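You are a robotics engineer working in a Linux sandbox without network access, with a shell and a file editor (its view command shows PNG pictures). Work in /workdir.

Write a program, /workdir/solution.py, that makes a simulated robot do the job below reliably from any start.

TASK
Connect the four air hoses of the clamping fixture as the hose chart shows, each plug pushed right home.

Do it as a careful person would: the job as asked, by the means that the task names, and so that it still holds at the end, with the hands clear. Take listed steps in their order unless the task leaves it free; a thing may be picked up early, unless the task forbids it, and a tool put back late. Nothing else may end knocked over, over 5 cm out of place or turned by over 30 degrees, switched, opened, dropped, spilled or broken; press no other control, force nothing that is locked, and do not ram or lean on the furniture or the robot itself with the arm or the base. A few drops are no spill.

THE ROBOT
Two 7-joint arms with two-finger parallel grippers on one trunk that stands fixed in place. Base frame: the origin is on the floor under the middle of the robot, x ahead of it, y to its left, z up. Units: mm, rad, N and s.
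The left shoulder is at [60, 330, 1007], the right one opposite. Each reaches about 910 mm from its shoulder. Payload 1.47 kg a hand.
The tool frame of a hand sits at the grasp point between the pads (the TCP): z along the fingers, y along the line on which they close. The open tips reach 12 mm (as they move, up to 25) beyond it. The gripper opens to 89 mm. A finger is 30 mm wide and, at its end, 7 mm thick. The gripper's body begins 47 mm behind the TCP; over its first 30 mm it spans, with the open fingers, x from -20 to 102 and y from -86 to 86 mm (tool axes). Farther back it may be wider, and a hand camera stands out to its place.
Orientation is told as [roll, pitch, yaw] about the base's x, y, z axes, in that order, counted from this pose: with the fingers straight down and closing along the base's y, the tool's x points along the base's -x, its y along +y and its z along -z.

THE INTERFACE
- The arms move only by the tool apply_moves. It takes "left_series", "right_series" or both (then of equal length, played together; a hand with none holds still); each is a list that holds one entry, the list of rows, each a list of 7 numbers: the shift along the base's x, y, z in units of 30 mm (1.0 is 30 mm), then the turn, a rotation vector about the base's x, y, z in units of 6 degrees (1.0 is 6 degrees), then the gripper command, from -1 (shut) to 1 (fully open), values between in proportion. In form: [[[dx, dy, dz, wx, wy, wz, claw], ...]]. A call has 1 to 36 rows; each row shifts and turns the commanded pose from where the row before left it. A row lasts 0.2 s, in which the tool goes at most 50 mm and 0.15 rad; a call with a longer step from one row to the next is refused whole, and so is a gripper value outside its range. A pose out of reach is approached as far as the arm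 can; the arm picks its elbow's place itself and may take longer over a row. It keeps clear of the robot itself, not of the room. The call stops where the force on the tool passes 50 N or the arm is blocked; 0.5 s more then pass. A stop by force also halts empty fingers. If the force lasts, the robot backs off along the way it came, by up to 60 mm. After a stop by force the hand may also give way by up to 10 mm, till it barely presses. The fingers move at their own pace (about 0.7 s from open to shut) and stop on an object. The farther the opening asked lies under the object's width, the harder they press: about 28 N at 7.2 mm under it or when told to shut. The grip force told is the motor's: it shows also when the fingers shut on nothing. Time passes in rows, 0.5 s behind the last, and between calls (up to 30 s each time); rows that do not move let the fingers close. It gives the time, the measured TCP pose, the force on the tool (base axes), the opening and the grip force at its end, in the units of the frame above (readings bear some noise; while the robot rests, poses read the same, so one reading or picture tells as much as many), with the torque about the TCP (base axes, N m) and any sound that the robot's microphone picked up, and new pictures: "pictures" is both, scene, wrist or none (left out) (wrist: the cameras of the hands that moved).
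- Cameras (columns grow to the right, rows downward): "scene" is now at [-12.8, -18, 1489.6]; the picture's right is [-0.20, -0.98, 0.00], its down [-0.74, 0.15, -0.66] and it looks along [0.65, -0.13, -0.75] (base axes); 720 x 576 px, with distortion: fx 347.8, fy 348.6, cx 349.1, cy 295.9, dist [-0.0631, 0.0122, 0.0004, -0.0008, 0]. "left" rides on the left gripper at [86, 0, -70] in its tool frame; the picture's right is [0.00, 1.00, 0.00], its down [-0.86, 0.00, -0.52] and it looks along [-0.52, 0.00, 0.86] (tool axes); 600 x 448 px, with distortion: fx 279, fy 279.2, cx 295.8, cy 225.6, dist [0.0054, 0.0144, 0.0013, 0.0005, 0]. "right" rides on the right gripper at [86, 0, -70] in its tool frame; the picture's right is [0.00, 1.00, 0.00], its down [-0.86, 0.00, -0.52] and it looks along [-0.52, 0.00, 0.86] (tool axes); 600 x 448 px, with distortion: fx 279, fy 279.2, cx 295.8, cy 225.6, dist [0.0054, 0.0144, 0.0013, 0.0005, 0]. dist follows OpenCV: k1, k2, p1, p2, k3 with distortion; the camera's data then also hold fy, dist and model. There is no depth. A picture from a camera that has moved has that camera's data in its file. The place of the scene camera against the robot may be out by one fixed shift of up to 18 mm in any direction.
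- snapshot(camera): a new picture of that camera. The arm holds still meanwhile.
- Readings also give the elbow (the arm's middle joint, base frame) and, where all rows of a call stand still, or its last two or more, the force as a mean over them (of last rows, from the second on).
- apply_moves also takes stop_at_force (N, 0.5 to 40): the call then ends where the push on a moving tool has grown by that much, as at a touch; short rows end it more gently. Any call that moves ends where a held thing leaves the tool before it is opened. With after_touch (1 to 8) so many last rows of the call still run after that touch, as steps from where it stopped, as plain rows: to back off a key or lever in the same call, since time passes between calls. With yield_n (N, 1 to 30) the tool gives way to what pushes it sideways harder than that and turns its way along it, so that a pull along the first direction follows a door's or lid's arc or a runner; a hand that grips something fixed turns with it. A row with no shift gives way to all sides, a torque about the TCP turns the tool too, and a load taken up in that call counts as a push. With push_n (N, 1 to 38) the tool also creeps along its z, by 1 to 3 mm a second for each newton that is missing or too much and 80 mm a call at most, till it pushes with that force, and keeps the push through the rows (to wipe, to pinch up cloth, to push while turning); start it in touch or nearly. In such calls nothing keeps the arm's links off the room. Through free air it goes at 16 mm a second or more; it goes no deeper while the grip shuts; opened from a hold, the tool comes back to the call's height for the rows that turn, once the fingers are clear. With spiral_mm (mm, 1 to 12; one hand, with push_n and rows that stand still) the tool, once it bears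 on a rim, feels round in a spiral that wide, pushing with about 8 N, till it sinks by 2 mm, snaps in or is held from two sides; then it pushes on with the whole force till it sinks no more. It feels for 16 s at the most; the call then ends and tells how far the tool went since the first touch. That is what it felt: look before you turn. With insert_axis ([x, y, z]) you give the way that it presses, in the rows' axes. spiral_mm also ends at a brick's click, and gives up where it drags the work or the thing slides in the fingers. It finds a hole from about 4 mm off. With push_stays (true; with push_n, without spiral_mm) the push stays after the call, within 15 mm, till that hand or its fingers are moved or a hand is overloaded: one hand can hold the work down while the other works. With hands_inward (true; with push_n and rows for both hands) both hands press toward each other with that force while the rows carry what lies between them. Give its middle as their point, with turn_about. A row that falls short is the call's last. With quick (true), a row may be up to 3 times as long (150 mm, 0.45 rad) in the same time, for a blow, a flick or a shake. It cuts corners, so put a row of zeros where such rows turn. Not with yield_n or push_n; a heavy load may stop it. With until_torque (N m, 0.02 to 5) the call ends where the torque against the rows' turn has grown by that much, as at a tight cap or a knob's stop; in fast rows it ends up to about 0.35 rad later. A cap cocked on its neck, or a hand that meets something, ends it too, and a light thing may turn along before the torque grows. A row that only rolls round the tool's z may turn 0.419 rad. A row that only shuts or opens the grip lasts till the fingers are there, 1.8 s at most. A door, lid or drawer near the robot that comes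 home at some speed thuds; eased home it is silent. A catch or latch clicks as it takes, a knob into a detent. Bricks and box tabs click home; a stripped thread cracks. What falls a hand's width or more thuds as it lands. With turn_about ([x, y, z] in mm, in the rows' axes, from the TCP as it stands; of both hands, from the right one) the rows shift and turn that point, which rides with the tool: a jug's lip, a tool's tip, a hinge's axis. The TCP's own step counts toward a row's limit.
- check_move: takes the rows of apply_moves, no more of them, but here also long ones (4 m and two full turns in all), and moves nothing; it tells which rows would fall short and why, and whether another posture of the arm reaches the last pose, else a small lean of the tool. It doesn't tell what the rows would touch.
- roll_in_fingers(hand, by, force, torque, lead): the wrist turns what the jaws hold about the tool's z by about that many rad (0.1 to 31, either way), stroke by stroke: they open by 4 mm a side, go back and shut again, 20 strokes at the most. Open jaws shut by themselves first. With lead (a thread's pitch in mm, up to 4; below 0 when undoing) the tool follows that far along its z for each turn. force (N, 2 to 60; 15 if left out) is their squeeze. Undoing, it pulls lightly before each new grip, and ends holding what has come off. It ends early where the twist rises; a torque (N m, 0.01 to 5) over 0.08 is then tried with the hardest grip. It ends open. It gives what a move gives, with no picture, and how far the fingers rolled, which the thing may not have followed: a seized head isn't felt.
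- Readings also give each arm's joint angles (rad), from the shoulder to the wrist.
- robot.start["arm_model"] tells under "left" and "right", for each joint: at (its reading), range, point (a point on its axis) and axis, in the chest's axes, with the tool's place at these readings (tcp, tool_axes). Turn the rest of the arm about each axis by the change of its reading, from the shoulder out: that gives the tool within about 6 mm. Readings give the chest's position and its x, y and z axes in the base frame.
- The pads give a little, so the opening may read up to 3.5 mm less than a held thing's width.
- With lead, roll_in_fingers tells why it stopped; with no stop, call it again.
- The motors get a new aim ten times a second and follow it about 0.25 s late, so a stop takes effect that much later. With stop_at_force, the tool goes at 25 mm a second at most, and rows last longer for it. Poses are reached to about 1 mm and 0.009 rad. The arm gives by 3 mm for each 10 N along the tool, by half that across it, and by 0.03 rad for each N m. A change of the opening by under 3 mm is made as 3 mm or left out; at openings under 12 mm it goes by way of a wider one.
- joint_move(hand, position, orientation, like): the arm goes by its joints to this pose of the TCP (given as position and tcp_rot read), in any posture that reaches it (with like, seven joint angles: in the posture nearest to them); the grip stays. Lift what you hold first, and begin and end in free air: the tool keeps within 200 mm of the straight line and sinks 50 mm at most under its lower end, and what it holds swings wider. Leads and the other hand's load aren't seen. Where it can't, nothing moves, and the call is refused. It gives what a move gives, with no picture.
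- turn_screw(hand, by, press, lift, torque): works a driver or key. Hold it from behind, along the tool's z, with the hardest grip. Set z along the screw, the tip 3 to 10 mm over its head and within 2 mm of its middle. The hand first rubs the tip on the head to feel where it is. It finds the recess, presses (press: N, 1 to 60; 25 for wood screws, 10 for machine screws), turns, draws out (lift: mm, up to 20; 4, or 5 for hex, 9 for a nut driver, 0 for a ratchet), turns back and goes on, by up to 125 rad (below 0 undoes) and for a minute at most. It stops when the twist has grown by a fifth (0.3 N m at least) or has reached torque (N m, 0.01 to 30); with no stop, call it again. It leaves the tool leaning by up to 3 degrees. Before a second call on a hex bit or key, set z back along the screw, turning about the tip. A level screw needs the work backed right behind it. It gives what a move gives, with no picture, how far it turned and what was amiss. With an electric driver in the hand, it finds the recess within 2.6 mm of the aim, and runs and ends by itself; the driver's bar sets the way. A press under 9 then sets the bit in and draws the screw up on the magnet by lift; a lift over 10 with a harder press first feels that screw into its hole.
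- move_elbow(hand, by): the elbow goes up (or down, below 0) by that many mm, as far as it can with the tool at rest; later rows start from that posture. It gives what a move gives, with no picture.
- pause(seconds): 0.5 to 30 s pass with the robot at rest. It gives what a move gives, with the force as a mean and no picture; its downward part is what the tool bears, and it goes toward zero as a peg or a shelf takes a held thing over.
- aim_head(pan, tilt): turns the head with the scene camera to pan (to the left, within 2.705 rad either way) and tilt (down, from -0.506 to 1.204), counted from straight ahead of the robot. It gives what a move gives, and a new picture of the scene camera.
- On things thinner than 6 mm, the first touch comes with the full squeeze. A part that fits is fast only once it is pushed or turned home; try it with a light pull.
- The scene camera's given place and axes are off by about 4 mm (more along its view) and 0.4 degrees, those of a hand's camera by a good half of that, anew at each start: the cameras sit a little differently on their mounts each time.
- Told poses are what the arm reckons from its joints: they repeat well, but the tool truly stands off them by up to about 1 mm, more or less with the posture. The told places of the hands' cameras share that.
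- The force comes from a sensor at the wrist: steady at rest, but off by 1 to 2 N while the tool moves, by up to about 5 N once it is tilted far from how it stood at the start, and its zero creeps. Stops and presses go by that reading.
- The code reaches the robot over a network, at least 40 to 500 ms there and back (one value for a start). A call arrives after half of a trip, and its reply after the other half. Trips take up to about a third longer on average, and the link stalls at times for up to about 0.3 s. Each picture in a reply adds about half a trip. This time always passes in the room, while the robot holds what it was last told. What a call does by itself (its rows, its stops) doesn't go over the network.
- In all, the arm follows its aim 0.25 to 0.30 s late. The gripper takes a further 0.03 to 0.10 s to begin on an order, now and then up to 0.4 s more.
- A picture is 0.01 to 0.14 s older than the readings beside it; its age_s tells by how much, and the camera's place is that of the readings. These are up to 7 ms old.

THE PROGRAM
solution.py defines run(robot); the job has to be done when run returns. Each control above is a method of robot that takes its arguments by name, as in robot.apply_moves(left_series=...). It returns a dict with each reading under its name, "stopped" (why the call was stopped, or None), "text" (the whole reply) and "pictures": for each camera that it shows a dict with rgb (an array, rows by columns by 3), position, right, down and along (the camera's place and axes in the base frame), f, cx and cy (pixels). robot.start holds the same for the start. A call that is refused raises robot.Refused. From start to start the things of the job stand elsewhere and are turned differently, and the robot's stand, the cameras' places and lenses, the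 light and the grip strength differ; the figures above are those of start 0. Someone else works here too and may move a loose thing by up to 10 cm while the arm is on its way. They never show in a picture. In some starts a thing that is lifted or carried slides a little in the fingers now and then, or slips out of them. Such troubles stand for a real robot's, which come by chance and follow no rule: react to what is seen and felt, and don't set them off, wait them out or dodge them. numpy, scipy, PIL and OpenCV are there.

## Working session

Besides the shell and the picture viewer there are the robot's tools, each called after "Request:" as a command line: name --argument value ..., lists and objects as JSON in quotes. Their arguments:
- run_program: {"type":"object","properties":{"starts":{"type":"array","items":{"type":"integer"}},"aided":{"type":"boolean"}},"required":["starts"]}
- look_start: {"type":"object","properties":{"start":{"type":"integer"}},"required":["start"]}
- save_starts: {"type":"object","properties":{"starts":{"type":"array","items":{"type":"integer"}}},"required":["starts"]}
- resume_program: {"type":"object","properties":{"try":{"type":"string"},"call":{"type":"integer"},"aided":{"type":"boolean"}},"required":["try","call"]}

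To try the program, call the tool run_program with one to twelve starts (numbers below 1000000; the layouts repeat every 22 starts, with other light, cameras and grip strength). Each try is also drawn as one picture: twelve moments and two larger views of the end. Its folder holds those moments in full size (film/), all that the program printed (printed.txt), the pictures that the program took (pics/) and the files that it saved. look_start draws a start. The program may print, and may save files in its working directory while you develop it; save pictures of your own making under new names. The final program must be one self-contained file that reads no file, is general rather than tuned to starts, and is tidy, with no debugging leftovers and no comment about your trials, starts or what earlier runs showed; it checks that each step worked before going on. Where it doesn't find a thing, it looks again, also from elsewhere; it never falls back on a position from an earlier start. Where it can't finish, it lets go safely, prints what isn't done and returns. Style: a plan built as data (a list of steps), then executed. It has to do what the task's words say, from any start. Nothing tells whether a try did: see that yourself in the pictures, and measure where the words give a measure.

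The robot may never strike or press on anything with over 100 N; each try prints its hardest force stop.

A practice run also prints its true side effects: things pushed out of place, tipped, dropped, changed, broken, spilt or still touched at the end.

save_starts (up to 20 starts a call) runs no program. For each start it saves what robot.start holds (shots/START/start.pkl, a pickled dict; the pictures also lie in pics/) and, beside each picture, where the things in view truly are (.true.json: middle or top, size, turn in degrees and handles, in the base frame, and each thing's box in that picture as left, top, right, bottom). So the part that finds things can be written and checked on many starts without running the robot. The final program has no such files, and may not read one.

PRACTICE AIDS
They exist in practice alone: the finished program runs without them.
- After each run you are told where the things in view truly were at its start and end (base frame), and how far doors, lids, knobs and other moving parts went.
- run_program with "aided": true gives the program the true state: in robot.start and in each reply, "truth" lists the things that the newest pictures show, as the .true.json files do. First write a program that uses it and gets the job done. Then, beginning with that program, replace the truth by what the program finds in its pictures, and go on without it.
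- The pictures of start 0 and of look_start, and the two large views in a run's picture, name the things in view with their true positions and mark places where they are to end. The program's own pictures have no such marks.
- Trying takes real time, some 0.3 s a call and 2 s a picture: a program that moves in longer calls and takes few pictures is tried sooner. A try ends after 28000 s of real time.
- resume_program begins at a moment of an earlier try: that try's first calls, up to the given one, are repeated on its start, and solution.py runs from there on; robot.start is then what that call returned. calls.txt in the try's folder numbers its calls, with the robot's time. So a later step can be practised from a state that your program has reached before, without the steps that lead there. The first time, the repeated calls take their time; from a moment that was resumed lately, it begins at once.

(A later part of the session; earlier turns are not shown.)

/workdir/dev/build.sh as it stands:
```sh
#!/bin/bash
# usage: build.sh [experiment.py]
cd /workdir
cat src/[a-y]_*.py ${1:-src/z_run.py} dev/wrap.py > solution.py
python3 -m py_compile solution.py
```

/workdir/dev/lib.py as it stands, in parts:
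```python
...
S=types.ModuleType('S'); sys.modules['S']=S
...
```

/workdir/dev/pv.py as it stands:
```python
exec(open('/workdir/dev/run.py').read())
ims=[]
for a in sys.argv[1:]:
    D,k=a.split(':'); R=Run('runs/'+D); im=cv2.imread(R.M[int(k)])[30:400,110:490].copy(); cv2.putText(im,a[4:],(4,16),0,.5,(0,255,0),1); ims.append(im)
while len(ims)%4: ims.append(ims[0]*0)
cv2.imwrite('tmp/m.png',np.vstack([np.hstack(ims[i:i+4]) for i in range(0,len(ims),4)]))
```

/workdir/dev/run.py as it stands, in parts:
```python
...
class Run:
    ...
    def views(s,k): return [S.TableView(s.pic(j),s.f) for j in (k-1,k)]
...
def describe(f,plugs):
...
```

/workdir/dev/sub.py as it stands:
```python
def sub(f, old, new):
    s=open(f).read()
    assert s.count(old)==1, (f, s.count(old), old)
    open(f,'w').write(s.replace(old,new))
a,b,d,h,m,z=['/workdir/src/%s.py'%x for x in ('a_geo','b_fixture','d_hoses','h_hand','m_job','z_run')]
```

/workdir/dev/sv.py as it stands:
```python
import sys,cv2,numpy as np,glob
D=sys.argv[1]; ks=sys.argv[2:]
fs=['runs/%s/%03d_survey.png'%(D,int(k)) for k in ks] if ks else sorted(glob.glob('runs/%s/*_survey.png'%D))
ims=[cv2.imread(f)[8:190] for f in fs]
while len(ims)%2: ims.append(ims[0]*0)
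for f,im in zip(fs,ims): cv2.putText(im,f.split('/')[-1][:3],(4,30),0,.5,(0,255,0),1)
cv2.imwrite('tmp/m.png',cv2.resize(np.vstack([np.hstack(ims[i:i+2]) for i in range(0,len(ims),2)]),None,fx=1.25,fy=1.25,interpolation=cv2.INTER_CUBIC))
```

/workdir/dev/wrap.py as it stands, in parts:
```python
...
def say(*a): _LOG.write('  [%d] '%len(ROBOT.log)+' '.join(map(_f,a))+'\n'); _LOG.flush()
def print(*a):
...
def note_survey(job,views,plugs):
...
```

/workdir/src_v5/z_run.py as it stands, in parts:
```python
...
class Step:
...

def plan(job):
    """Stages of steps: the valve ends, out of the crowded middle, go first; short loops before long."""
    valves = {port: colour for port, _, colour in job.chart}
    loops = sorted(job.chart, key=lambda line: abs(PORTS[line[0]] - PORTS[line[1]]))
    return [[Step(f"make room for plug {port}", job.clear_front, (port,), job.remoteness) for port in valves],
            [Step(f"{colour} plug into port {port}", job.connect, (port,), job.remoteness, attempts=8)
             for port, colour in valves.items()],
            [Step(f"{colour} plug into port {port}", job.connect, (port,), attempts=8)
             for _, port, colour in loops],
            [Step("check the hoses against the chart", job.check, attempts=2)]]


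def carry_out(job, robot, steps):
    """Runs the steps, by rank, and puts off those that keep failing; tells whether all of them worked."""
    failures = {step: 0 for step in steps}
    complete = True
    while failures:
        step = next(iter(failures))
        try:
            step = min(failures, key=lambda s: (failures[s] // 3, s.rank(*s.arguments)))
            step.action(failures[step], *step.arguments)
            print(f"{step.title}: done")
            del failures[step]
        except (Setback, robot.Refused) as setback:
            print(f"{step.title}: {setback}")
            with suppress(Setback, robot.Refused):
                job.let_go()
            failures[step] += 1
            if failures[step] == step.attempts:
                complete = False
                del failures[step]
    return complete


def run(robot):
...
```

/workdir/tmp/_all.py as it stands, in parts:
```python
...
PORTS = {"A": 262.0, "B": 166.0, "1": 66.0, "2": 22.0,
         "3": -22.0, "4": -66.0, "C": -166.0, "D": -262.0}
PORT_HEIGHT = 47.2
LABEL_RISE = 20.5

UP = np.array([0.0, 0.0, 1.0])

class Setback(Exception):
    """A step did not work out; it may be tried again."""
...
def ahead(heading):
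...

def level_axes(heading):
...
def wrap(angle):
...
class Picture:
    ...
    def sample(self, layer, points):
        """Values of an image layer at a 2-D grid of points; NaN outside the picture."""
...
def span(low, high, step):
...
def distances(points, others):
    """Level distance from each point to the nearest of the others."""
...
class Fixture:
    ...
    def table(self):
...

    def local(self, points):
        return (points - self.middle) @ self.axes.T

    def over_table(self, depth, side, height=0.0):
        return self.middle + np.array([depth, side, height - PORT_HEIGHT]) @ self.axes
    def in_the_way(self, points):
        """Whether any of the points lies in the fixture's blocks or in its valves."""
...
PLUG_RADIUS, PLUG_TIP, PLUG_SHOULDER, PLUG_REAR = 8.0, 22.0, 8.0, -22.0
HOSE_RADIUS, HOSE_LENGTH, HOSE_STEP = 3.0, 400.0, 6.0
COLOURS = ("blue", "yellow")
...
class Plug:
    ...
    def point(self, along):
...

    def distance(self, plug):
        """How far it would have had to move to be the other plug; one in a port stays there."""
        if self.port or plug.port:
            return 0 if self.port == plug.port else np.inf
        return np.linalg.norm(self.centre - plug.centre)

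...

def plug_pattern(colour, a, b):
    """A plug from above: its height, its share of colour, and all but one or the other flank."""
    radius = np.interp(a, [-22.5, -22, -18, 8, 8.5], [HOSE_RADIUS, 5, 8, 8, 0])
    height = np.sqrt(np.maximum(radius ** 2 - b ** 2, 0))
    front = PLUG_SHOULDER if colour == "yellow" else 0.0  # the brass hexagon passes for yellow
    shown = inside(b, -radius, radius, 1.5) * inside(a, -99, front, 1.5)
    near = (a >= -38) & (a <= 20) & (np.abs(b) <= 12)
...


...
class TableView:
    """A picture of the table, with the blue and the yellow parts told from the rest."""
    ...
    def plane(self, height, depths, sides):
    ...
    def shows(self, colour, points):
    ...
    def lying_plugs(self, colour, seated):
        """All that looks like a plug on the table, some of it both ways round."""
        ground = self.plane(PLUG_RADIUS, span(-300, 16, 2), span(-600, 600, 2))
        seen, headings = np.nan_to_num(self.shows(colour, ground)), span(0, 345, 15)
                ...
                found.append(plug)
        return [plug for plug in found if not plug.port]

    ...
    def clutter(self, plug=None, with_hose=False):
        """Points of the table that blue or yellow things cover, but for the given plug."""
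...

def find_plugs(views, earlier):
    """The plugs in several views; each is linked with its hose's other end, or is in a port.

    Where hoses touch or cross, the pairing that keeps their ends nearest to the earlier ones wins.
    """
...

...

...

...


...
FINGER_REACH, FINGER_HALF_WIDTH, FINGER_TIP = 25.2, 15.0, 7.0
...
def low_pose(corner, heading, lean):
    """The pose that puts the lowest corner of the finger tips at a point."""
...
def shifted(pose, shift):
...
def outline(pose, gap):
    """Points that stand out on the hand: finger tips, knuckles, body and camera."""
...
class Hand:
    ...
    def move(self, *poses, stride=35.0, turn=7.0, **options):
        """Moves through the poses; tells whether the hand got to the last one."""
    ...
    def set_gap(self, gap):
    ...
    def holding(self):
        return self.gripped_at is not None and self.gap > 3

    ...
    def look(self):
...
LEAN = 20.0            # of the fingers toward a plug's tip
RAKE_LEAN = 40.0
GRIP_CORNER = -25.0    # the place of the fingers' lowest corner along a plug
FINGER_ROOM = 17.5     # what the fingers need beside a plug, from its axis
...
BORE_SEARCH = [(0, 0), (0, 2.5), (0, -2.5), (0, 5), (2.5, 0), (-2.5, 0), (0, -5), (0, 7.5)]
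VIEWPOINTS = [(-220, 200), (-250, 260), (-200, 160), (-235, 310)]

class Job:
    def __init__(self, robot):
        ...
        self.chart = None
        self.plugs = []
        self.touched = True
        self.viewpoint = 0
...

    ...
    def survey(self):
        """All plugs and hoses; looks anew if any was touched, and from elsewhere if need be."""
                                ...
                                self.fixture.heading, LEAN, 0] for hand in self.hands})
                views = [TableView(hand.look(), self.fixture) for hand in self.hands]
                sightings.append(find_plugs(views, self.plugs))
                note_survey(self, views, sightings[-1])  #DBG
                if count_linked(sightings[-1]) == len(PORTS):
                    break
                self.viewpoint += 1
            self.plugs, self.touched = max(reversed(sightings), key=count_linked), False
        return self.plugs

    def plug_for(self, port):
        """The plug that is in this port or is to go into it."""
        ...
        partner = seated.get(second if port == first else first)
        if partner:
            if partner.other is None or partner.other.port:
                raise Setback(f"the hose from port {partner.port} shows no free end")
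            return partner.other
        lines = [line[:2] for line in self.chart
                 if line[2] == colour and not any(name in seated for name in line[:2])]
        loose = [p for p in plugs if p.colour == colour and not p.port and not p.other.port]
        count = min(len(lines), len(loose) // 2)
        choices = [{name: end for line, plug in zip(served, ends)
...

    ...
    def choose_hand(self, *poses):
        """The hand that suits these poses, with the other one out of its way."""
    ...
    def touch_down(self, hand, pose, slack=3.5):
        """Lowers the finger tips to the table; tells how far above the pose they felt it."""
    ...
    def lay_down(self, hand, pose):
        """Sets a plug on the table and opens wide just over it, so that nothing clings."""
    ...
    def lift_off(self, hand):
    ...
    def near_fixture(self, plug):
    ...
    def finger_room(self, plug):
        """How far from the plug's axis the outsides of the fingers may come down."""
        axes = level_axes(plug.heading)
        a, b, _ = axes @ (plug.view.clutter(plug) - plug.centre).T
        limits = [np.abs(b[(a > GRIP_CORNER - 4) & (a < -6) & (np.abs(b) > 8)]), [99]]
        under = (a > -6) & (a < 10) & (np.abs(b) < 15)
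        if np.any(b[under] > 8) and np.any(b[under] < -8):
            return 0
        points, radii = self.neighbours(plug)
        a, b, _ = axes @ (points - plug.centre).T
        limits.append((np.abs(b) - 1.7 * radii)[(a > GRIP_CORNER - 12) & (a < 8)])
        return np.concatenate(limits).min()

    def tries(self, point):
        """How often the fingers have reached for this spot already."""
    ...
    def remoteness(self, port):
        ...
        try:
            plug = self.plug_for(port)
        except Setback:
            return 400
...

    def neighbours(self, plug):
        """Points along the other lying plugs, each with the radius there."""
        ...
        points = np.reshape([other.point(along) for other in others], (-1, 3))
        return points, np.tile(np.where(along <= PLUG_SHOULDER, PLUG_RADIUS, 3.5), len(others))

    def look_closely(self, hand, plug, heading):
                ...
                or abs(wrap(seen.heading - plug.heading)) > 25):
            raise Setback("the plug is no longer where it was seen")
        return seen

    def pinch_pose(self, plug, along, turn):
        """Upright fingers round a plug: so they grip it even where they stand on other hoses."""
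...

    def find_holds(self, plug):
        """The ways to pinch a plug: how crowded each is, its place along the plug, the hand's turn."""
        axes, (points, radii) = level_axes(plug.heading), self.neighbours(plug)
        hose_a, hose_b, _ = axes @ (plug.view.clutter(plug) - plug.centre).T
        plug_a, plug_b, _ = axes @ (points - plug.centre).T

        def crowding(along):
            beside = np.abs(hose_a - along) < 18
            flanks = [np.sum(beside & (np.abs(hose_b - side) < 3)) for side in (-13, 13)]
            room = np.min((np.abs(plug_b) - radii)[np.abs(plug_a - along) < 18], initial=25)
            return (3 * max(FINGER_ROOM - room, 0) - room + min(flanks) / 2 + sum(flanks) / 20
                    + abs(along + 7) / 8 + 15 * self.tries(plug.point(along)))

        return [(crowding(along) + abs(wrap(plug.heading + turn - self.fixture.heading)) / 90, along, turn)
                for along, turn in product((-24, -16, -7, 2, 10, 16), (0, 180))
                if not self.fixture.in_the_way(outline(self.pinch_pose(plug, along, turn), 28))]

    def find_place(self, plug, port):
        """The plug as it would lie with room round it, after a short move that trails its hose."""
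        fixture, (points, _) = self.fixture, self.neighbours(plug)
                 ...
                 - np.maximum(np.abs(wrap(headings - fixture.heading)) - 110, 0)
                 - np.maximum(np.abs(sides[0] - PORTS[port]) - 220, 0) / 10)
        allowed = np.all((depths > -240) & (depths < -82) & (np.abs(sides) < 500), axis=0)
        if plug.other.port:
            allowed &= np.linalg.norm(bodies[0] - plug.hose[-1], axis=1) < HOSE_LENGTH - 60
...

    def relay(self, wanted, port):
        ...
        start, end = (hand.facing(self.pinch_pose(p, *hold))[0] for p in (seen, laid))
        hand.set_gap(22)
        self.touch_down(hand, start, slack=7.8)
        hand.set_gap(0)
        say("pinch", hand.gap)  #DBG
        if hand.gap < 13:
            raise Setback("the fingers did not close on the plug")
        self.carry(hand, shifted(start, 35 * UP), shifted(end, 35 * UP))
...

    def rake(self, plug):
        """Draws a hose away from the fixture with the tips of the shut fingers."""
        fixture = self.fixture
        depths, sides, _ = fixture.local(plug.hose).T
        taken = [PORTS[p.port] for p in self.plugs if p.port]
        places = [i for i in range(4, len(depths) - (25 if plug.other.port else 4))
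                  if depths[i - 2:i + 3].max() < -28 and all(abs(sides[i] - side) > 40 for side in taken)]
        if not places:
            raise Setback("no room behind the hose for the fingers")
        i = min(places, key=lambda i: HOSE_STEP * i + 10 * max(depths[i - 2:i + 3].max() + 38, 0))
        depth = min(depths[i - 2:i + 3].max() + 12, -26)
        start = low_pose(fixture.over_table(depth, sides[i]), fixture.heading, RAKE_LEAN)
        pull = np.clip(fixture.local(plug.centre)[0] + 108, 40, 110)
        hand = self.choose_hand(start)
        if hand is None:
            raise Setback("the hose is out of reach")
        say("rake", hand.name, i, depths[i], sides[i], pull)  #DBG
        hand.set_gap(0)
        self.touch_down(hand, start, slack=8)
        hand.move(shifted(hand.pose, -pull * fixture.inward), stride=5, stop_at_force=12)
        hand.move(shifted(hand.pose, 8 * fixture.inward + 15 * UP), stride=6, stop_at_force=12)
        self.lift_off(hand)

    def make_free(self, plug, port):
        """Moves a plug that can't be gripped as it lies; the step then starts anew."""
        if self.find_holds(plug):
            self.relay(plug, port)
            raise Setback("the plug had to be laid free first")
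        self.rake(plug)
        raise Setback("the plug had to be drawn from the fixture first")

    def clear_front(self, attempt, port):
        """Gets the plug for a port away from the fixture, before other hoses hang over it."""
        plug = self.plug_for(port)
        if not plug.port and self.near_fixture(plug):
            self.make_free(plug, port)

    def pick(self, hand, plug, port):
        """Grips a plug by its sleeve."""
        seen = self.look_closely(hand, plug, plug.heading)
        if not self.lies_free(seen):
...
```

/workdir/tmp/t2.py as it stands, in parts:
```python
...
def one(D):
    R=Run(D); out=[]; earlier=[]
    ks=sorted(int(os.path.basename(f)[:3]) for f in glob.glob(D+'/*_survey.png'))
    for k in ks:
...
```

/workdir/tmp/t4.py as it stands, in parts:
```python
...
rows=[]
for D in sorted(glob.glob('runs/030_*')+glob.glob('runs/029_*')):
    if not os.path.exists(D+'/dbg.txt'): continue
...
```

View /workdir/tmp/m.png

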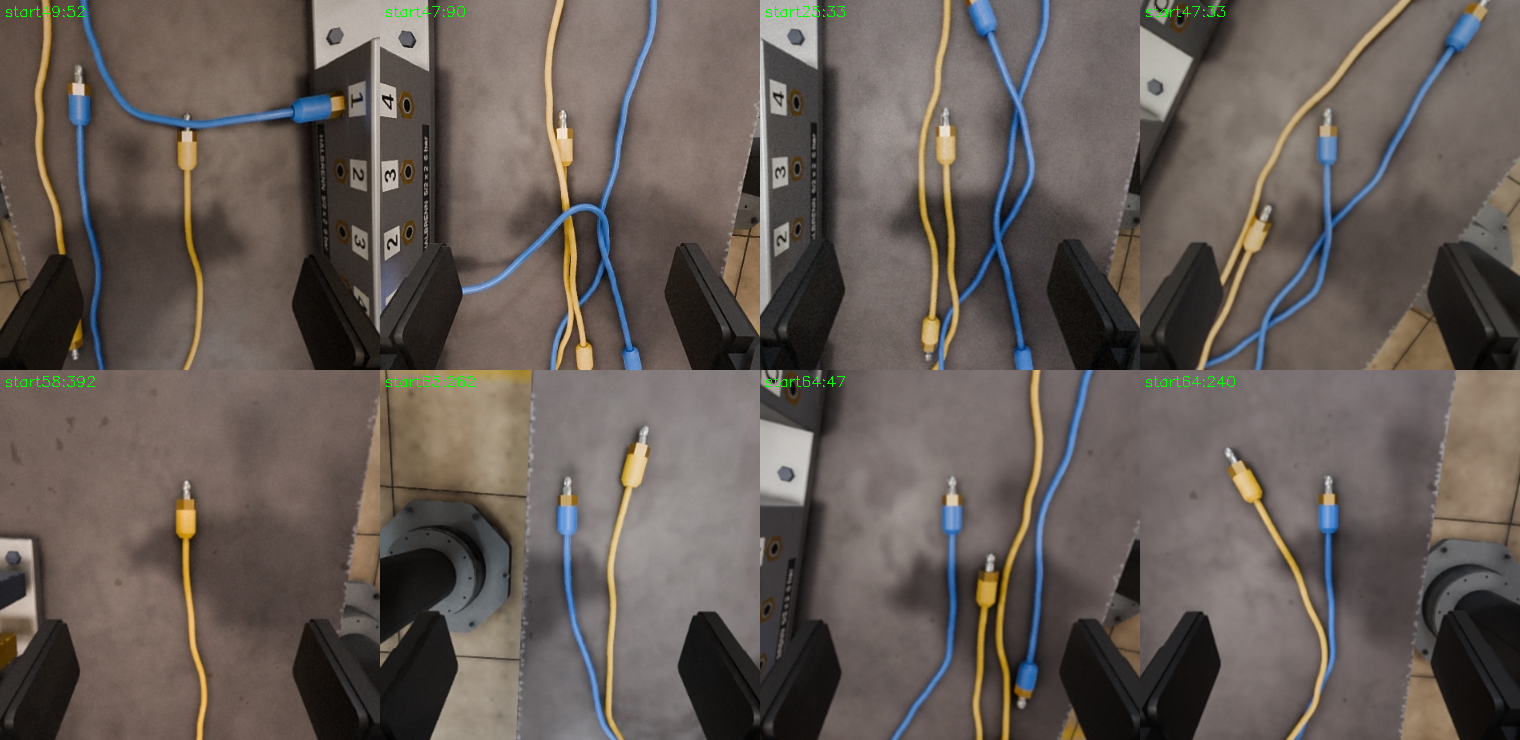

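```bash
cd /workdir && python3 - <<'E'
exec(open('/workdir/dev/sub.py').read())
# ---- perception helpers
sub(d,'''HOSE_RADIUS, HOSE_LENGTH, HOSE_STEP''','''NIPPLE_RADIUS = 3.5
HOSE_RADIUS, HOSE_LENGTH, HOSE_STEP''')
sub(d,'''    def distance(self, plug):''','''    def local(self, points):
        return (points - self.centre) @ level_axes(self.heading).T

    def distance(self, plug):''')
sub(d,'''

def find_plugs(views, earlier):''','''
    def stray_hose(self, colour, known):
        """Where a hose that belongs to none of the known plugs leaves the table, and its heading."""
        ground = self.plane(HOSE_RADIUS, span(-270, -200, 1.5), span(-450, 450, 1.5))
        points = ground[self.shows(colour, ground) > 0.6]
        for plug in known:
            points = points[distances(points, [*plug.hose, *plug.point(span(-24, 24, 6))]) > 13]
        depths = self.fixture.local(points)[:, 0]
        if np.sum(depths < -245) < 30:
            return None
        points = points[distances(points, [points[np.argsort(depths)[5]]]) < 36]
        x, y, _ = np.linalg.svd(points - points.mean(axis=0))[2][0]
        return points.mean(axis=0), np.degrees(np.arctan(y / x))


def find_plugs(views, earlier):''')
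sub(d,"span(-300, 16, 2), span(-600, 600, 2))","span(-280, 16, 2), span(-600, 600, 2))")
# ---- job
sub(m,'''RAKE_LEAN = 40.0
''','')
sub(m,'''        self.plugs = []
''','''        self.views, self.plugs = [], []
''')
sub(m,'''                views = [TableView(hand.look(), self.fixture) for hand in self.hands]
                sightings.append(find_plugs(views, self.plugs))
                note_survey(self, views, sightings[-1])  #DBG
''','''                self.views = [TableView(hand.look(), self.fixture) for hand in self.hands]
                sightings.append(find_plugs(self.views, self.plugs))
                note_survey(self, self.views, sightings[-1])  #DBG
''')
sub(m,'''        axes = level_axes(plug.heading)
        a, b, _ = axes @ (plug.view.clutter(plug) - plug.centre).T
        limits = [np.abs(b[(a > GRIP_CORNER - 4) & (a < -6) & (np.abs(b) > 8)]), [99]]
        under = (a > -6) & (a < 10) & (np.abs(b) < 15)
        if np.any(b[under] > 8) and np.any(b[under] < -8):
            return 0
        points, radii = self.neighbours(plug)
        a, b, _ = axes @ (points - plug.centre).T
''','''        a, b, _ = plug.local(plug.view.clutter(plug)).T
        limits = [np.abs(b[(a > GRIP_CORNER - 4) & (a < -6) & (np.abs(b) > 8)]), [99]]
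        flanks = b[(a > -6) & (a < 10) & (np.abs(b) < 15)]
        over_tip = (a > PLUG_SHOULDER) & (a < 30) & (np.abs(b) < 12)
        if over_tip.sum() > 20 or (np.any(flanks > 8) and np.any(flanks < -8)):
            return 0  # a hose lies on it and would be carried along
        points, radii = self.neighbours(plug)
        a, b, _ = plug.local(points).T
''')
sub(m,"np.tile(np.where(along <= PLUG_SHOULDER, PLUG_RADIUS, 3.5), len(others))","np.tile(plug_radius(along), len(others))")
sub(d,'''def plug_pattern(colour, a, b):''','''def plug_radius(along):
    return np.where(along <= PLUG_SHOULDER, PLUG_RADIUS, NIPPLE_RADIUS)


def plug_pattern(colour, a, b):''')
sub(m,'''            raise Setback("the plug is no longer where it was seen")''','''            self.viewpoint += 1
            raise Setback("the plug is not where it was seen")''')
s=open(m).read()
i,j=s.index('    def find_holds(self, plug):'),s.index('    def find_place(self, plug, port):')
s=s[:i]+'''    def find_holds(self, plug):
        """The ways to pinch a plug: how crowded each is, its place along the plug, the hand's turn."""
        points, radii = self.neighbours(plug)
        hose_a, hose_b, _ = plug.local(plug.view.clutter(plug)).T
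        plug_a, plug_b, _ = plug.local(points).T

        def crowding(along):
            radius, beside = plug_radius(along - FINGER_HALF_WIDTH), np.abs(hose_a - along) < 18
            flanks = [np.sum(beside & (np.abs(hose_b - side * (radius + 5)) < 3)) for side in (-1, 1)]
            room = np.min((np.abs(plug_b) - radii)[np.abs(plug_a - along) < 17], initial=25)
            lack = FINGER_ROOM - PLUG_RADIUS + radius - room
            return (3 * max(lack, 0) - room + min(flanks) / 2 + sum(flanks) / 20
                    + abs(along + 7) / 8 - 1.5 * radius + 15 * self.tries(plug.point(along)))

        return [(crowding(along) + abs(wrap(plug.heading + turn - self.fixture.heading)) / 90, along, turn)
                for along, turn in product((-24, -16, -7, 2, 10, 16, 26), (0, 180))
                if not self.fixture.in_the_way(outline(self.pinch_pose(plug, along, turn), 28))]

'''+s[j:]
open(m,'w').write(s)
sub(m,'''        hand.set_gap(22)
        self.touch_down(hand, start, slack=7.8)
        hand.set_gap(0)
        say("pinch", hand.gap)  #DBG
        if hand.gap < 13:
''','''        radius = plug_radius(hold[0] - FINGER_HALF_WIDTH)
        hand.set_gap(2 * radius + 6)
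        self.touch_down(hand, start, slack=7.8)
        hand.set_gap(0)
        say("pinch", hand.gap)  #DBG
        if hand.gap < 2 * radius - 3:
''')
s=open(m).read()
i,j=s.index('    def rake(self, plug):'),s.index('    def make_free(self, plug, port):')
s=s[:i]+'''    def rake(self, plug):
        """Draws a hose away from the fixture, with the shut finger tips behind it or else on top."""
        fixture = self.fixture
        way = np.vstack([plug.point(span(-16, 8, HOSE_STEP)[::-1]), plug.hose])
        depths, sides, _ = fixture.local(way).T
        depths = ndimage.maximum_filter(depths, 5)
        taken = [PORTS[p.port] for p in self.plugs if p.port]
        places = [i for i in range(len(way) - (25 if plug.other.port else 4))
                  if depths[i] < -10 and all(abs(sides[i] - side) > 36 for side in taken)]
        if not places:
            raise Setback("no room behind the hose for the fingers")
        i = min(places, key=lambda i: HOSE_STEP * abs(i - 9) + 200 * (i < 9) + 60 * self.tries(way[i])
                + np.interp(depths[i], [-38, -28, -10], [0, 100, 500]))
        self.grips.append(way[i])
        depth = min(depths[i] + 12, -26 if depths[i] < -32 else -19)
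        lean = max(np.degrees(np.arccos(min((-3 - depth) / (2 * FINGER_HALF_WIDTH), 1))), 40)
        start = low_pose(fixture.over_table(depth, sides[i]), fixture.heading, lean)
        pull = np.clip(fixture.local(plug.centre)[0] + 108, 40, 110)
        hand = self.choose_hand(start)
        if hand is None:
            raise Setback("the hose is out of reach")
        say("rake", hand.name, i, depths[i], sides[i], lean, pull)  #DBG
        hand.set_gap(0)
        self.touch_down(hand, start, slack=8 if i >= 9 else 2 * PLUG_RADIUS + 3)
        hand.move(shifted(hand.pose, -pull * fixture.inward), stride=5, stop_at_force=12)
        hand.move(shifted(hand.pose, 8 * fixture.inward + 15 * UP), stride=6, stop_at_force=12)
        self.lift_off(hand)

    def haul_in(self, point, heading, port):
        """Pinches a hose at the table's edge and draws its end up, to the side of its port."""
        fixture = self.fixture
        start = low_pose(point - HOSE_RADIUS * UP - FINGER_HALF_WIDTH * ahead(heading), heading, 0)
        side = fixture.local(point)[1]
        goal = np.sign(PORTS[port]) * 190
        way = [low_pose(fixture.over_table(*place), fixture.heading, LEAN) for place in (
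            (-220, side, 70), (-120, 0.7 * side + 0.3 * goal, 120), (-115, goal, 50), (-115, goal, 3))]
        hand = self.choose_hand(start, *way)
        if hand is None:
            raise Setback("the hose is out of reach")
        hand.set_gap(28)
        self.touch_down(hand, start, slack=3)
        hand.set_gap(0)
        say("haul", hand.name, fixture.local(point), heading, hand.gap)  #DBG
        if not hand.holding:
            raise Setback("the fingers did not close on the hose")
        hand.move(*way[:-1], stride=10, turn=5, stop_at_force=10)
        say("hauled", fixture.local(hand.position), hand.stopped, hand.gap, hand.force)  #DBG
        self.lay_down(hand, low_pose(fixture.over_table(*fixture.local(hand.position)[:2], 3),
                                     fixture.heading, LEAN))
        self.lift_off(hand)

    def fetch(self, port):
        """The plug for a port; if that isn't plain to see, its hose may hang off the table."""
        known = [p for p in self.survey() if p.other and all(q.port or q.match > 0.8 for q in (p, p.other))]
        with suppress(Setback):
            plug = self.plug_for(port)
            if plug.port or plug in known:
                return plug
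        colour = next(line[2] for line in self.chart if port in line[:2])
        for view in self.views[::1 if PORTS[port] > 0 else -1]:
            if stray := view.stray_hose(colour, known):
                self.haul_in(*stray, port)
                raise Setback("the hose had to be drawn back onto the table first")
        return self.plug_for(port)

'''+s[j:]
open(m,'w').write(s)
sub(m,'''        plug = self.plug_for(port)
        if not plug.port and self.near_fixture(plug):''','''        plug = self.fetch(port)
        if not plug.port and self.near_fixture(plug):''')
sub(m,'''        plug = self.plug_for(port)
        if plug.port and port in self.home:''','''        plug = self.fetch(port)
        if plug.port and port in self.home:''')
s=open(z).read()
i,j=s.index('def plan(job):'),s.index('def carry_out(')
s=s[:i]+'''def plan(job):
    """Stages of steps: the valve ends, out of the crowded middle, go first; short loops before long."""
    loops = sorted(job.chart, key=lambda line: abs(PORTS[line[0]] - PORTS[line[1]]))
    valve_ends = [(port, colour) for port, _, colour in job.chart]
    cylinder_ends = [(port, colour) for _, port, colour in loops]
    return [
        [Step(f"make room for plug {port}", job.clear_front, (port,), job.remoteness)
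         for port, _ in valve_ends],
        [Step(f"{colour} plug into port {port}", job.connect, (port,), job.remoteness, attempts=8)
         for port, colour in valve_ends],
        [Step(f"make room for plug {port}", job.clear_front, (port,), job.remoteness)
         for port, _ in cylinder_ends],
        [Step(f"{colour} plug into port {port}", job.connect, (port,), attempts=8)
         for port, colour in cylinder_ends],
        [Step("check the hoses against the chart", job.check, attempts=2)],
    ]


'''+s[j:]
open(z,'w').write(s)
E
dev/build.sh; cat > tmp/t5.py <<'E'
exec(open('/workdir/dev/run.py').read())
def job(D,k):
    R=Run(D); J=S.Job.__new__(S.Job); J.fixture=R.f; J.views=R.views(k); J.plugs=S.find_plugs(J.views,[]); J.grips=[]; return R,J
for D,k in [('030_start57',214),('030_start57',250),('030_start57',305),('030_start57',359),('029_start25',303),('029_start25',342)]:
    R,J=job('runs/'+D,k); print(D,k,describe(R.f,J.plugs))
    known=[p for p in J.plugs if p.other and all(q.port or q.match>0.8 for q in (p,p.other))]
    for c in S.COLOURS:
        for v in J.views:
            s=v.stray_hose(c,known)
            if s: print('    stray',c,R.f.local(s[0]).round(),round(s[1]))
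for k in (29,109):
    R,J=job('runs/030_start48',k)
    for p in J.plugs:
        if abs(R.f.local(p.centre)[1]+65)<20: print(p.colour,R.f.local(p.centre)[:2].round(),[(round(float(c),1),a,t) for c,a,t in sorted(J.find_holds(p))[:5:2]])
E
python3 tmp/t5.py 2>&1 | sed 's/np.float64//g'; grep -n "blue plug into port B: done" -A1 runs/030_start57/dbg.txt | cut -c1-60;  grep -n "port 4: done" -A1 runs/030_start47/dbg.txt | cut -c1-60 | head -2
```

```text
030_start57 214 b 3:95-(-240,-249,-81):96 c10 | b (-39,279,72):97-(-176,-134,-102):96 c6 | y (-109,281,103):94-2:88 c24 | y (-105,-250,-87):92-(-154,177,95):95 c14
030_start57 250 b 3:94-(-266,6,-45):84 c29 | b (-24,325,45):97-1:96 c7 | y (-103,309,83):93-2:88 c22 | y (-163,176,97):94-(-107,-253,-87):96 c16
030_start57 305 b 1:95-(-265,-41,-40):81 c32 | b 3:95-(-91,267,59):97 c10 | y (-120,271,70):95-4:91 c26 | y (-96,-265,-69):95-2:88 c16
030_start57 359 b 1:95-(-19,183,-159):78 c37 | b B:97-3:95 c10 | y 2:88-(-121,287,65):95 c22 | y 4:91-(-108,-244,-72):96 c15
    stray blue [-253.    4.  -44.] -31
    stray blue [-269.  -43.  -44.] -84
029_start25 303 b (-265,11,-38):84-1:96 c32 | b 3:95-C:98 c7 | y 4:90-(-145,129,12):86 c30 | y 2:87-(-89,-305,-87):95 c19
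029_start25 342 b 3:95-1:93 c27 | b C:98-(-285,-178,179):97 c15 | y (-87,-303,-85):94-4:90 c41 | y D:91-2:87 c23
blue [-92. -63.] [(-8.2, 26, 0), (22.3, -24, 0), (32.6, -16, 0)]
yellow [-109.  -67.] [(-13.4, 26, 0), (8.2, -24, 0), (8.7, -16, 0)]
blue [-94. -62.] [(4.0, -24, 0), (6.4, 26, 0), (7.7, -16, 0)]
yellow [-110.  -66.] [(-5.7, 26, 0), (4.8, -24, 0), (8.3, -16, 0)]
188:blue plug into port B: done
189-  [359] survey b 3:95-(-271,0,-166):66 c46 | b B:97-1:95
--
261:blue plug into port B: done
262-  [495] hover [-264.3    7.8] 166.87 m 0.42 vs survey [-
145:yellow plug into port 4: done
146-  [240] survey b 1:96-(-135,238,85):97 c12 | b (-164,-32
```

```bash
cd /workdir && cat > tmp/t6.py <<'E'
exec(open('/workdir/dev/run.py').read())
for D in sorted(glob.glob('runs/030_*')+glob.glob('runs/029_*')):
    if not os.path.exists(D+'/dbg.txt'): continue
    R=Run(D); k=sorted(int(os.path.basename(f)[:3]) for f in glob.glob(D+'/*_survey.png'))[0]
    out=[]
    for v in R.views(k):
        depths=S.span(-340,-200,1)
        prof=np.nanmedian(v.picture.sample(v.picture.rgb,v.plane(0,depths,S.span(-300,300,4))),axis=1)
        step=np.linalg.norm(S.ndimage.gaussian_filter1d(prof,5,axis=0,order=1),axis=1)
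        i=np.nanargmax(step); o=step.copy(); o[max(i-14,0):i+15]=0
        out.append((int(depths[i]),round(float(step[i]),1),round(float(np.nanmax(o)),1)))
    print(D[5:],round(R.f.middle[0]),out)
E
python3 tmp/t6.py
```

```text
029_start23 632 [(-262, 2.6, 0.7), (-264, 2.6, 0.7)]
029_start25 683 [(-263, 1.7, 1.0), (-264, 2.8, 0.8)]
029_start28 633 [(-265, 1.7, 1.5), (-266, 1.8, 1.6)]
029_start32 633 [(-263, 2.3, 0.8), (-263, 2.9, 0.7)]
030_start44 683 [(-264, 2.8, 0.8), (-264, 2.5, 0.7)]
030_start46 632 [(-261, 1.6, 0.9), (-265, 2.0, 1.3)]
030_start47 685 [(-265, 2.8, 1.1), (-264, 2.6, 0.7)]
030_start48 683 [(-264, 3.7, 0.6), (-263, 3.3, 0.8)]
030_start49 632 [(-267, 1.9, 1.3), (-264, 2.3, 0.7)]
030_start51 632 [(-263, 1.9, 1.3), (-262, 2.6, 0.9)]
030_start56 684 [(-261, 2.5, 1.0), (-262, 2.4, 1.1)]
030_start57 682 [(-263, 2.0, 1.1), (-263, 3.2, 0.8)]
030_start58 682 [(-265, 2.6, 0.7), (-264, 3.0, 0.8)]
030_start59 632 [(-263, 2.6, 1.2), (-263, 2.8, 1.1)]
030_start64 682 [(-261, 1.6, 0.9), (-263, 2.4, 1.0)]
030_start65 632 [(-265, 1.7, 1.6), (-266, 2.5, 0.8)]
```

```bash
cd /workdir && python3 - <<'E'
exec(open('/workdir/dev/sub.py').read())
sub(a,'''LABEL_RISE = 20.5
''','''LABEL_RISE = 20.5
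TABLE_EDGE = -262.0  # the depth of the table's near edge
''')
sub(d,"span(-280, 16, 2), span(-600, 600, 2))","span(TABLE_EDGE - 30, 16, 2), span(-600, 600, 2))")
sub(d,'''        return [plug for plug in found if not plug.port]''','''        return [p for p in found if not p.port and self.fixture.local(p.centre)[0] > TABLE_EDGE + 3]''')
sub(d,"self.plane(HOSE_RADIUS, span(-270, -200, 1.5), span(-450, 450, 1.5))","self.plane(HOSE_RADIUS, TABLE_EDGE + span(3, 60, 1.5), span(-450, 450, 1.5))")
sub(d,"if np.sum(depths < -245) < 30:","if np.sum(depths < TABLE_EDGE + 25) < 30:")
sub(m,'''                 - np.maximum(np.abs(sides[0] - PORTS[port]) - 220, 0) / 10)
        allowed = np.all((depths > -240) &''','''                 - np.maximum(np.abs(sides[0] - PORTS[port]) - 220, 0) / 10
                 - np.maximum(TABLE_EDGE + 55 - depths.min(axis=0), 0) / 6)
        allowed = np.all((depths > TABLE_EDGE + 22) &''')
sub(m,'''        side = fixture.local(point)[1]
        goal = np.sign(PORTS[port]) * 190
        way = [low_pose(fixture.over_table(*place), fixture.heading, LEAN) for place in (
            (-220, side, 70), (-120, 0.7 * side + 0.3 * goal, 120), (-115, goal, 50), (-115, goal, 3))]
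''','''        side, goal = fixture.local(point)[1], np.sign(PORTS[port]) * 200
        way = [low_pose(fixture.over_table(depth, side + share * (goal - side), height), fixture.heading, LEAN)
               for depth, share, height in HAUL]
''')
sub(m,"hand.move(*way[:-1], stride=10","hand.move(*way, stride=10")
sub(m,'''VIEWPOINTS = ''','''HAUL = [(-200, 0, 100), (-110, 0, 195), (-110, 0.55, 175), (-110, 1, 100), (-115, 1, 40)]
VIEWPOINTS = ''')
E
dev/build.sh; python3 tmp/t5.py 2>&1 | sed 's/np.float64//g' | head -18
```

```text
030_start57 214 b 3:95-(-240,-249,-81):96 c10 | b (-39,279,72):97-(-176,-134,-102):96 c6 | y (-109,281,103):94-2:88 c24 | y (-105,-250,-87):92-(-154,177,95):95 c14
030_start57 250 b 3:94-(-159,87,138):70 c46 | b (-24,325,45):97-1:96 c7 | y (-103,309,83):93-2:88 c22 | y (-163,176,97):94-(-107,-253,-87):96 c16
    stray blue [-241.   85.  -44.] -7
    stray blue [-241.   91.  -44.] 8
030_start57 305 b (-102,1,-125):74-1:95 c45 | b 3:95-(-91,267,59):97 c10 | y (-120,271,70):95-4:91 c26 | y (-96,-265,-69):95-2:88 c16
    stray blue [-242.    7.  -44.] -23
    stray blue [-241.   15.  -44.] -6
030_start57 359 b 1:95-(-19,183,-159):78 c37 | b B:97-3:95 c10 | y 2:88-(-121,287,65):95 c22 | y 4:91-(-108,-244,-72):96 c15
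    stray blue [-241.   -2.  -44.] -19
    stray blue [-242.   10.  -44.] 5
029_start25 303 b 1:96-(-184,-67,-167):63 c63 | b 3:95-C:98 c7 | y 4:90-(-145,129,12):86 c30 | y 2:87-(-89,-305,-87):95 c19
029_start25 342 b (-144,-187,-49):74-1:93 c34 | b 3:95-C:98 c10 | y (-87,-303,-85):94-4:90 c41 | y D:91-2:87 c23
    stray blue [-241. -180.  -44.] -4
    stray blue [-242. -178.  -44.] 1
blue [-92. -63.] [(-8.2, 26, 0), (22.3, -24, 0), (32.6, -16, 0)]
yellow [-109.  -67.] [(-13.4, 26, 0), (8.2, -24, 0), (8.7, -16, 0)]
blue [-94. -62.] [(4.0, -24, 0), (6.4, 26, 0), (7.7, -16, 0)]
yellow [-110.  -66.] [(-5.7, 26, 0), (4.8, -24, 0), (8.3, -16, 0)]
```

Request:
resume_program --try "runs/030_start57" --call 357 --aided true

```text
start 57: the program ran to its end; ended at 1728 s after 254 calls; force stops 0; side effects: none; picture: runs/031_start57/film.png
truly, at the start (base frame, mm): blue air hose middle [625.0, 229.0, 743.0]; blue hose plug middle [593.0, 447.0, 748.0], turned 8.0 degrees; blue hose plug middle [656.0, 12.0, 748.0], turned 7.0 degrees; yellow air hose middle [604.0, 144.0, 745.0]; yellow hose plug middle [594.0, 364.0, 748.0], turned 2.0 degrees; yellow hose plug middle [622.0, -75.0, 748.0], turned -160.0 degrees; blue air hose middle [508.0, -42.0, 743.0]; blue hose plug middle [553.0, 174.0, 748.0], turned 168.0 degrees; blue hose plug middle [463.0, -257.0, 748.0], turned -12.0 degrees; yellow air hose middle [606.0, -40.0, 744.0]; yellow hose plug middle [647.0, 176.0, 748.0], turned 176.0 degrees; yellow hose plug middle [579.0, -259.0, 748.0], turned -7.0 degrees
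truly, at the end (base frame, mm): blue air hose middle [596.0, 95.0, 773.0]; blue hose plug middle [675.0, 195.0, 787.0], turned -90.0 degrees; blue hose plug middle [675.0, 95.0, 787.0], turned -88.0 degrees; yellow air hose middle [611.0, 127.0, 783.0]; yellow hose plug middle [675.0, 292.0, 787.0], turned -90.0 degrees; yellow hose plug middle [675.0, 52.0, 787.0], turned 92.0 degrees; blue air hose middle [576.0, -83.0, 781.0]; blue hose plug middle [674.0, 8.0, 787.0], turned -83.0 degrees; blue hose plug middle [435.0, -115.0, 748.0], turned -106.0 degrees; yellow air hose middle [599.0, -90.0, 771.0]; yellow hose plug middle [674.0, -36.0, 787.0], turned -94.0 degrees; yellow hose plug middle [675.0, -232.0, 787.0], turned 95.0 degrees
make room for plug C: the hose had to be drawn back onto the table first
make room for plug C: the hose from port 3 shows no free end
make room for plug C: the hose from port 3 shows no free end
make room for plug C: the hose from port 3 shows no free end
blue plug into port C: the hose from port 3 shows no free end
blue plug into port C: the hose from port 3 shows no free end
blue plug into port C: the hose from port 3 shows no free end
blue plug into port C: the hose from port 3 shows no free end
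blue plug into port C: the hose from port 3 shows no free end
blue plug into port C: the hose from port 3 shows no free end
blue plug into port C: the hose from port 3 shows no free end
blue plug into port C: the hose from port 3 shows no free end
check the hoses against the chart: 2 of 4 hoses are connected
check the hoses against the chart: 2 of 4 hoses are connected
make room for plug C: the hose from port 3 shows no free end
make room for plug C: the hose from port 3 shows no free end
make room for plug C: the hose from port 3 shows no free end
make room for plug C: the hose from port 3 shows no free end
blue plug into port C: the hose from port 3 shows no free end
blue plug into port C: the hose from port 3 shows no free end
blue plug into port C: the hose from port 3 shows no free end
blue plug into port C: the hose from port 3 shows no free end
blue plug into port C: the hose from port 3 shows no free end
blue plug into port C: the hose from port 3 shows no free end
blue plug into port C: the hose from port 3 shows no free end
blue plug into port C: the hose from port 3 shows no free end
check the hoses against the chart: 2 of 4 hoses are connected
check the hoses against the chart: 2 of 4 hoses are connected
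Not done: the blue hose from 1 to B.
Not done: the blue hose from 3 to C.
```

```bash
cd /workdir; grep -E "haul|survey" runs/031_start57/dbg.txt | cut -c1-200 | head -12; python3 dev/sv.py 031_start57 $(ls runs/031_start57/*survey.png | xargs -n1 basename | cut -c1-3 | sed -n '1p;5p;6p;7p;8p;12p')
```

```text
  [16] survey b (-85,14,-115):76-1:95 c44 | b 3:95-B:97 c10 | y 2:88-(-121,286,65):95 c22 | y 4:91-(-107,-244,-72):96 c15
  [24] survey b 1:95-(-85,16,-116):76 c44 | b 3:95-B:97 c10 | y (-121,286,65):94-2:88 c22 | y 4:90-(-107,-243,-71):96 c16
  [32] survey b 1:95-(-85,16,-116):76 c44 | b B:97-3:95 c10 | y 2:88-(-121,287,65):94 c23 | y (-107,-243,-72):96-4:90 c15
  [73] survey b 1:95-(-86,16,-117):76 c44 | b B:97-3:95 c10 | y (-121,287,65):95-2:87 c24 | y 4:91-(-108,-243,-71):95 c14
  [81] survey b (-86,15,-116):76-1:95 c43 | b B:97-3:95 c10 | y (-121,287,65):94-2:87 c24 | y (-108,-243,-71):96-4:90 c15
  [89] haul right [-241.2   10.7  -44.2] 6.66 3.60
  [91] hauled [-110.2 -200.6   20.2] None 4.00 [-0.6  0.6 -0.3]
  [99] survey b (-227,-148,170):97-1:93 c22 | b B:97-3:94 c14 | y 2:88-(-138,229,81):86 c28 | y 4:91-(-119,-274,-92):95 c19
  [102] survey b (-227,-148,170):97-1:93 c22 | b B:97-3:94 c15 | y 2:88-(-138,229,81):85 c29 | y 4:91-(-119,-274,-92):95 c19
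  [105] survey b (-227,-148,170):97-1:93 c21 | b B:97-3:94 c15 | y 2:88-(-138,229,82):86 c29 | y (-119,-274,-92):95-4:91 c18
  [108] survey b (-227,-148,170):97-1:93 c21 | b B:97-3:94 c15 | y 2:88-(-138,229,81):85 c28 | y 4:91-(-120,-274,-92):95 c19
  [116] survey b (-227,-148,170):97-1:93 c22 | b 3:94-B:97 c14 | y 2:88-(-138,232,81):95 c23 | y 4:91-(-120,-274,-92):95 c19
```

View /workdir/tmp/m.png

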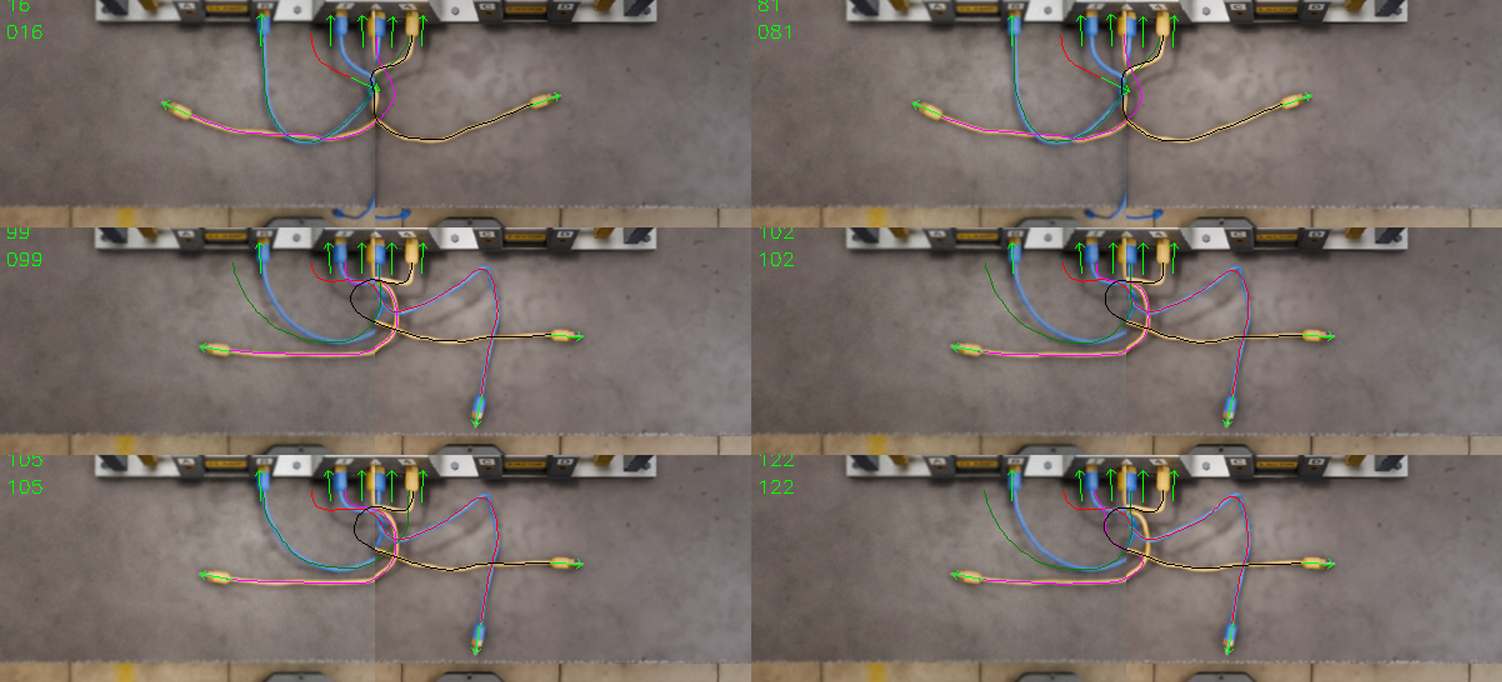

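```bash
cd /workdir && python3 - <<'E'
exec(open('/workdir/dev/sub.py').read())
sub(m,'''        if partner:
            if partner.other is None or partner.other.port:
                raise Setback(f"the hose from port {partner.port} shows no free end")
            return partner.other
        lines = [line[:2] for line in self.chart
                 if line[2] == colour and not any(name in seated for name in line[:2])]
        loose = [p for p in plugs if p.colour == colour and not p.port and not p.other.port]
''','''        loose = [p for p in plugs if p.colour == colour and not p.port]
        if partner:
            only_one = sum(p.colour == colour for p in seated.values()) == 3
            for plug in loose:
                if plug.other is partner or only_one:
                    return plug
            raise Setback(f"the hose from port {partner.port} shows no free end")
        lines = [line[:2] for line in self.chart
                 if line[2] == colour and not any(name in seated for name in line[:2])]
        loose = [p for p in loose if not p.other.port]
''')
sub(m,"if plug.other is partner or only_one:","if plug.other.port == partner.port or only_one:")
sub(h,"self.gripped_at is not None and self.gap > 3","self.gripped_at is not None and self.gap > 2")
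E
dev/build.sh; wc -l runs/031_start57/calls.txt; sed -n '452,456p' runs/031_start57/calls.txt | cut -c1-150
```

```text
611 runs/031_start57/calls.txt
452 1128.6 s apply_moves
453 1130.6 s apply_moves
454 1133.9 s apply_moves
455 1134.3 s snapshot
456 1135.0 s snapshot
```

Request:
resume_program --try "runs/030_start47" --call 290 --aided true

```text
start 47: the program ran to its end; ended at 1333 s after 342 calls; force stops 0; side effects: none; picture: runs/032_start47/film.png
truly, at the start (base frame, mm): blue air hose middle [544.0, 81.0, 746.0]; blue hose plug middle [566.0, 293.0, 748.0], turned -166.0 degrees; blue hose plug middle [568.0, -120.0, 748.0], turned 23.0 degrees; yellow air hose middle [579.0, 193.0, 745.0]; yellow hose plug middle [597.0, 412.0, 748.0], turned 172.0 degrees; yellow hose plug middle [584.0, -25.0, 748.0], turned 6.0 degrees; blue air hose middle [518.0, -28.0, 745.0]; blue hose plug middle [486.0, 186.0, 748.0], turned 15.0 degrees; blue hose plug middle [519.0, -248.0, 748.0], turned 179.0 degrees; yellow air hose middle [614.0, -55.0, 743.0]; yellow hose plug middle [645.0, 162.0, 748.0], turned -8.0 degrees; yellow hose plug middle [584.0, -273.0, 748.0], turned 173.0 degrees
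truly, at the end (base frame, mm): blue air hose middle [596.0, 91.0, 764.0]; blue hose plug middle [675.0, 195.0, 787.0], turned -88.0 degrees; blue hose plug middle [675.0, 96.0, 787.0], turned 94.0 degrees; yellow air hose middle [577.0, 164.0, 761.0]; yellow hose plug middle [674.0, 292.0, 787.0], turned -86.0 degrees; yellow hose plug middle [675.0, 52.0, 787.0], turned -101.0 degrees; blue air hose middle [573.0, -68.0, 757.0]; blue hose plug middle [675.0, 8.0, 787.0], turned 89.0 degrees; blue hose plug middle [675.0, -135.0, 787.0], turned -97.0 degrees; yellow air hose middle [620.0, -92.0, 771.0]; yellow hose plug middle [675.0, -36.0, 787.0], turned -88.0 degrees; yellow hose plug middle [675.0, -231.0, 787.0], turned 90.0 degrees
find the fixture and read the chart: the fixture is not in view
yellow plug into port 4: the plug did not stay in port 4
yellow plug into port 4: the plug did not stay in port 4
make room for plug D: the plug had to be drawn from the fixture first
make room for plug D: the plug had to be drawn from the fixture first
make room for plug D: the plug had to be drawn from the fixture first
make room for plug D: the plug had to be drawn from the fixture first
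yellow plug into port D: the plug had to be drawn from the fixture first
yellow plug into port D: the plug had to be laid free first
```

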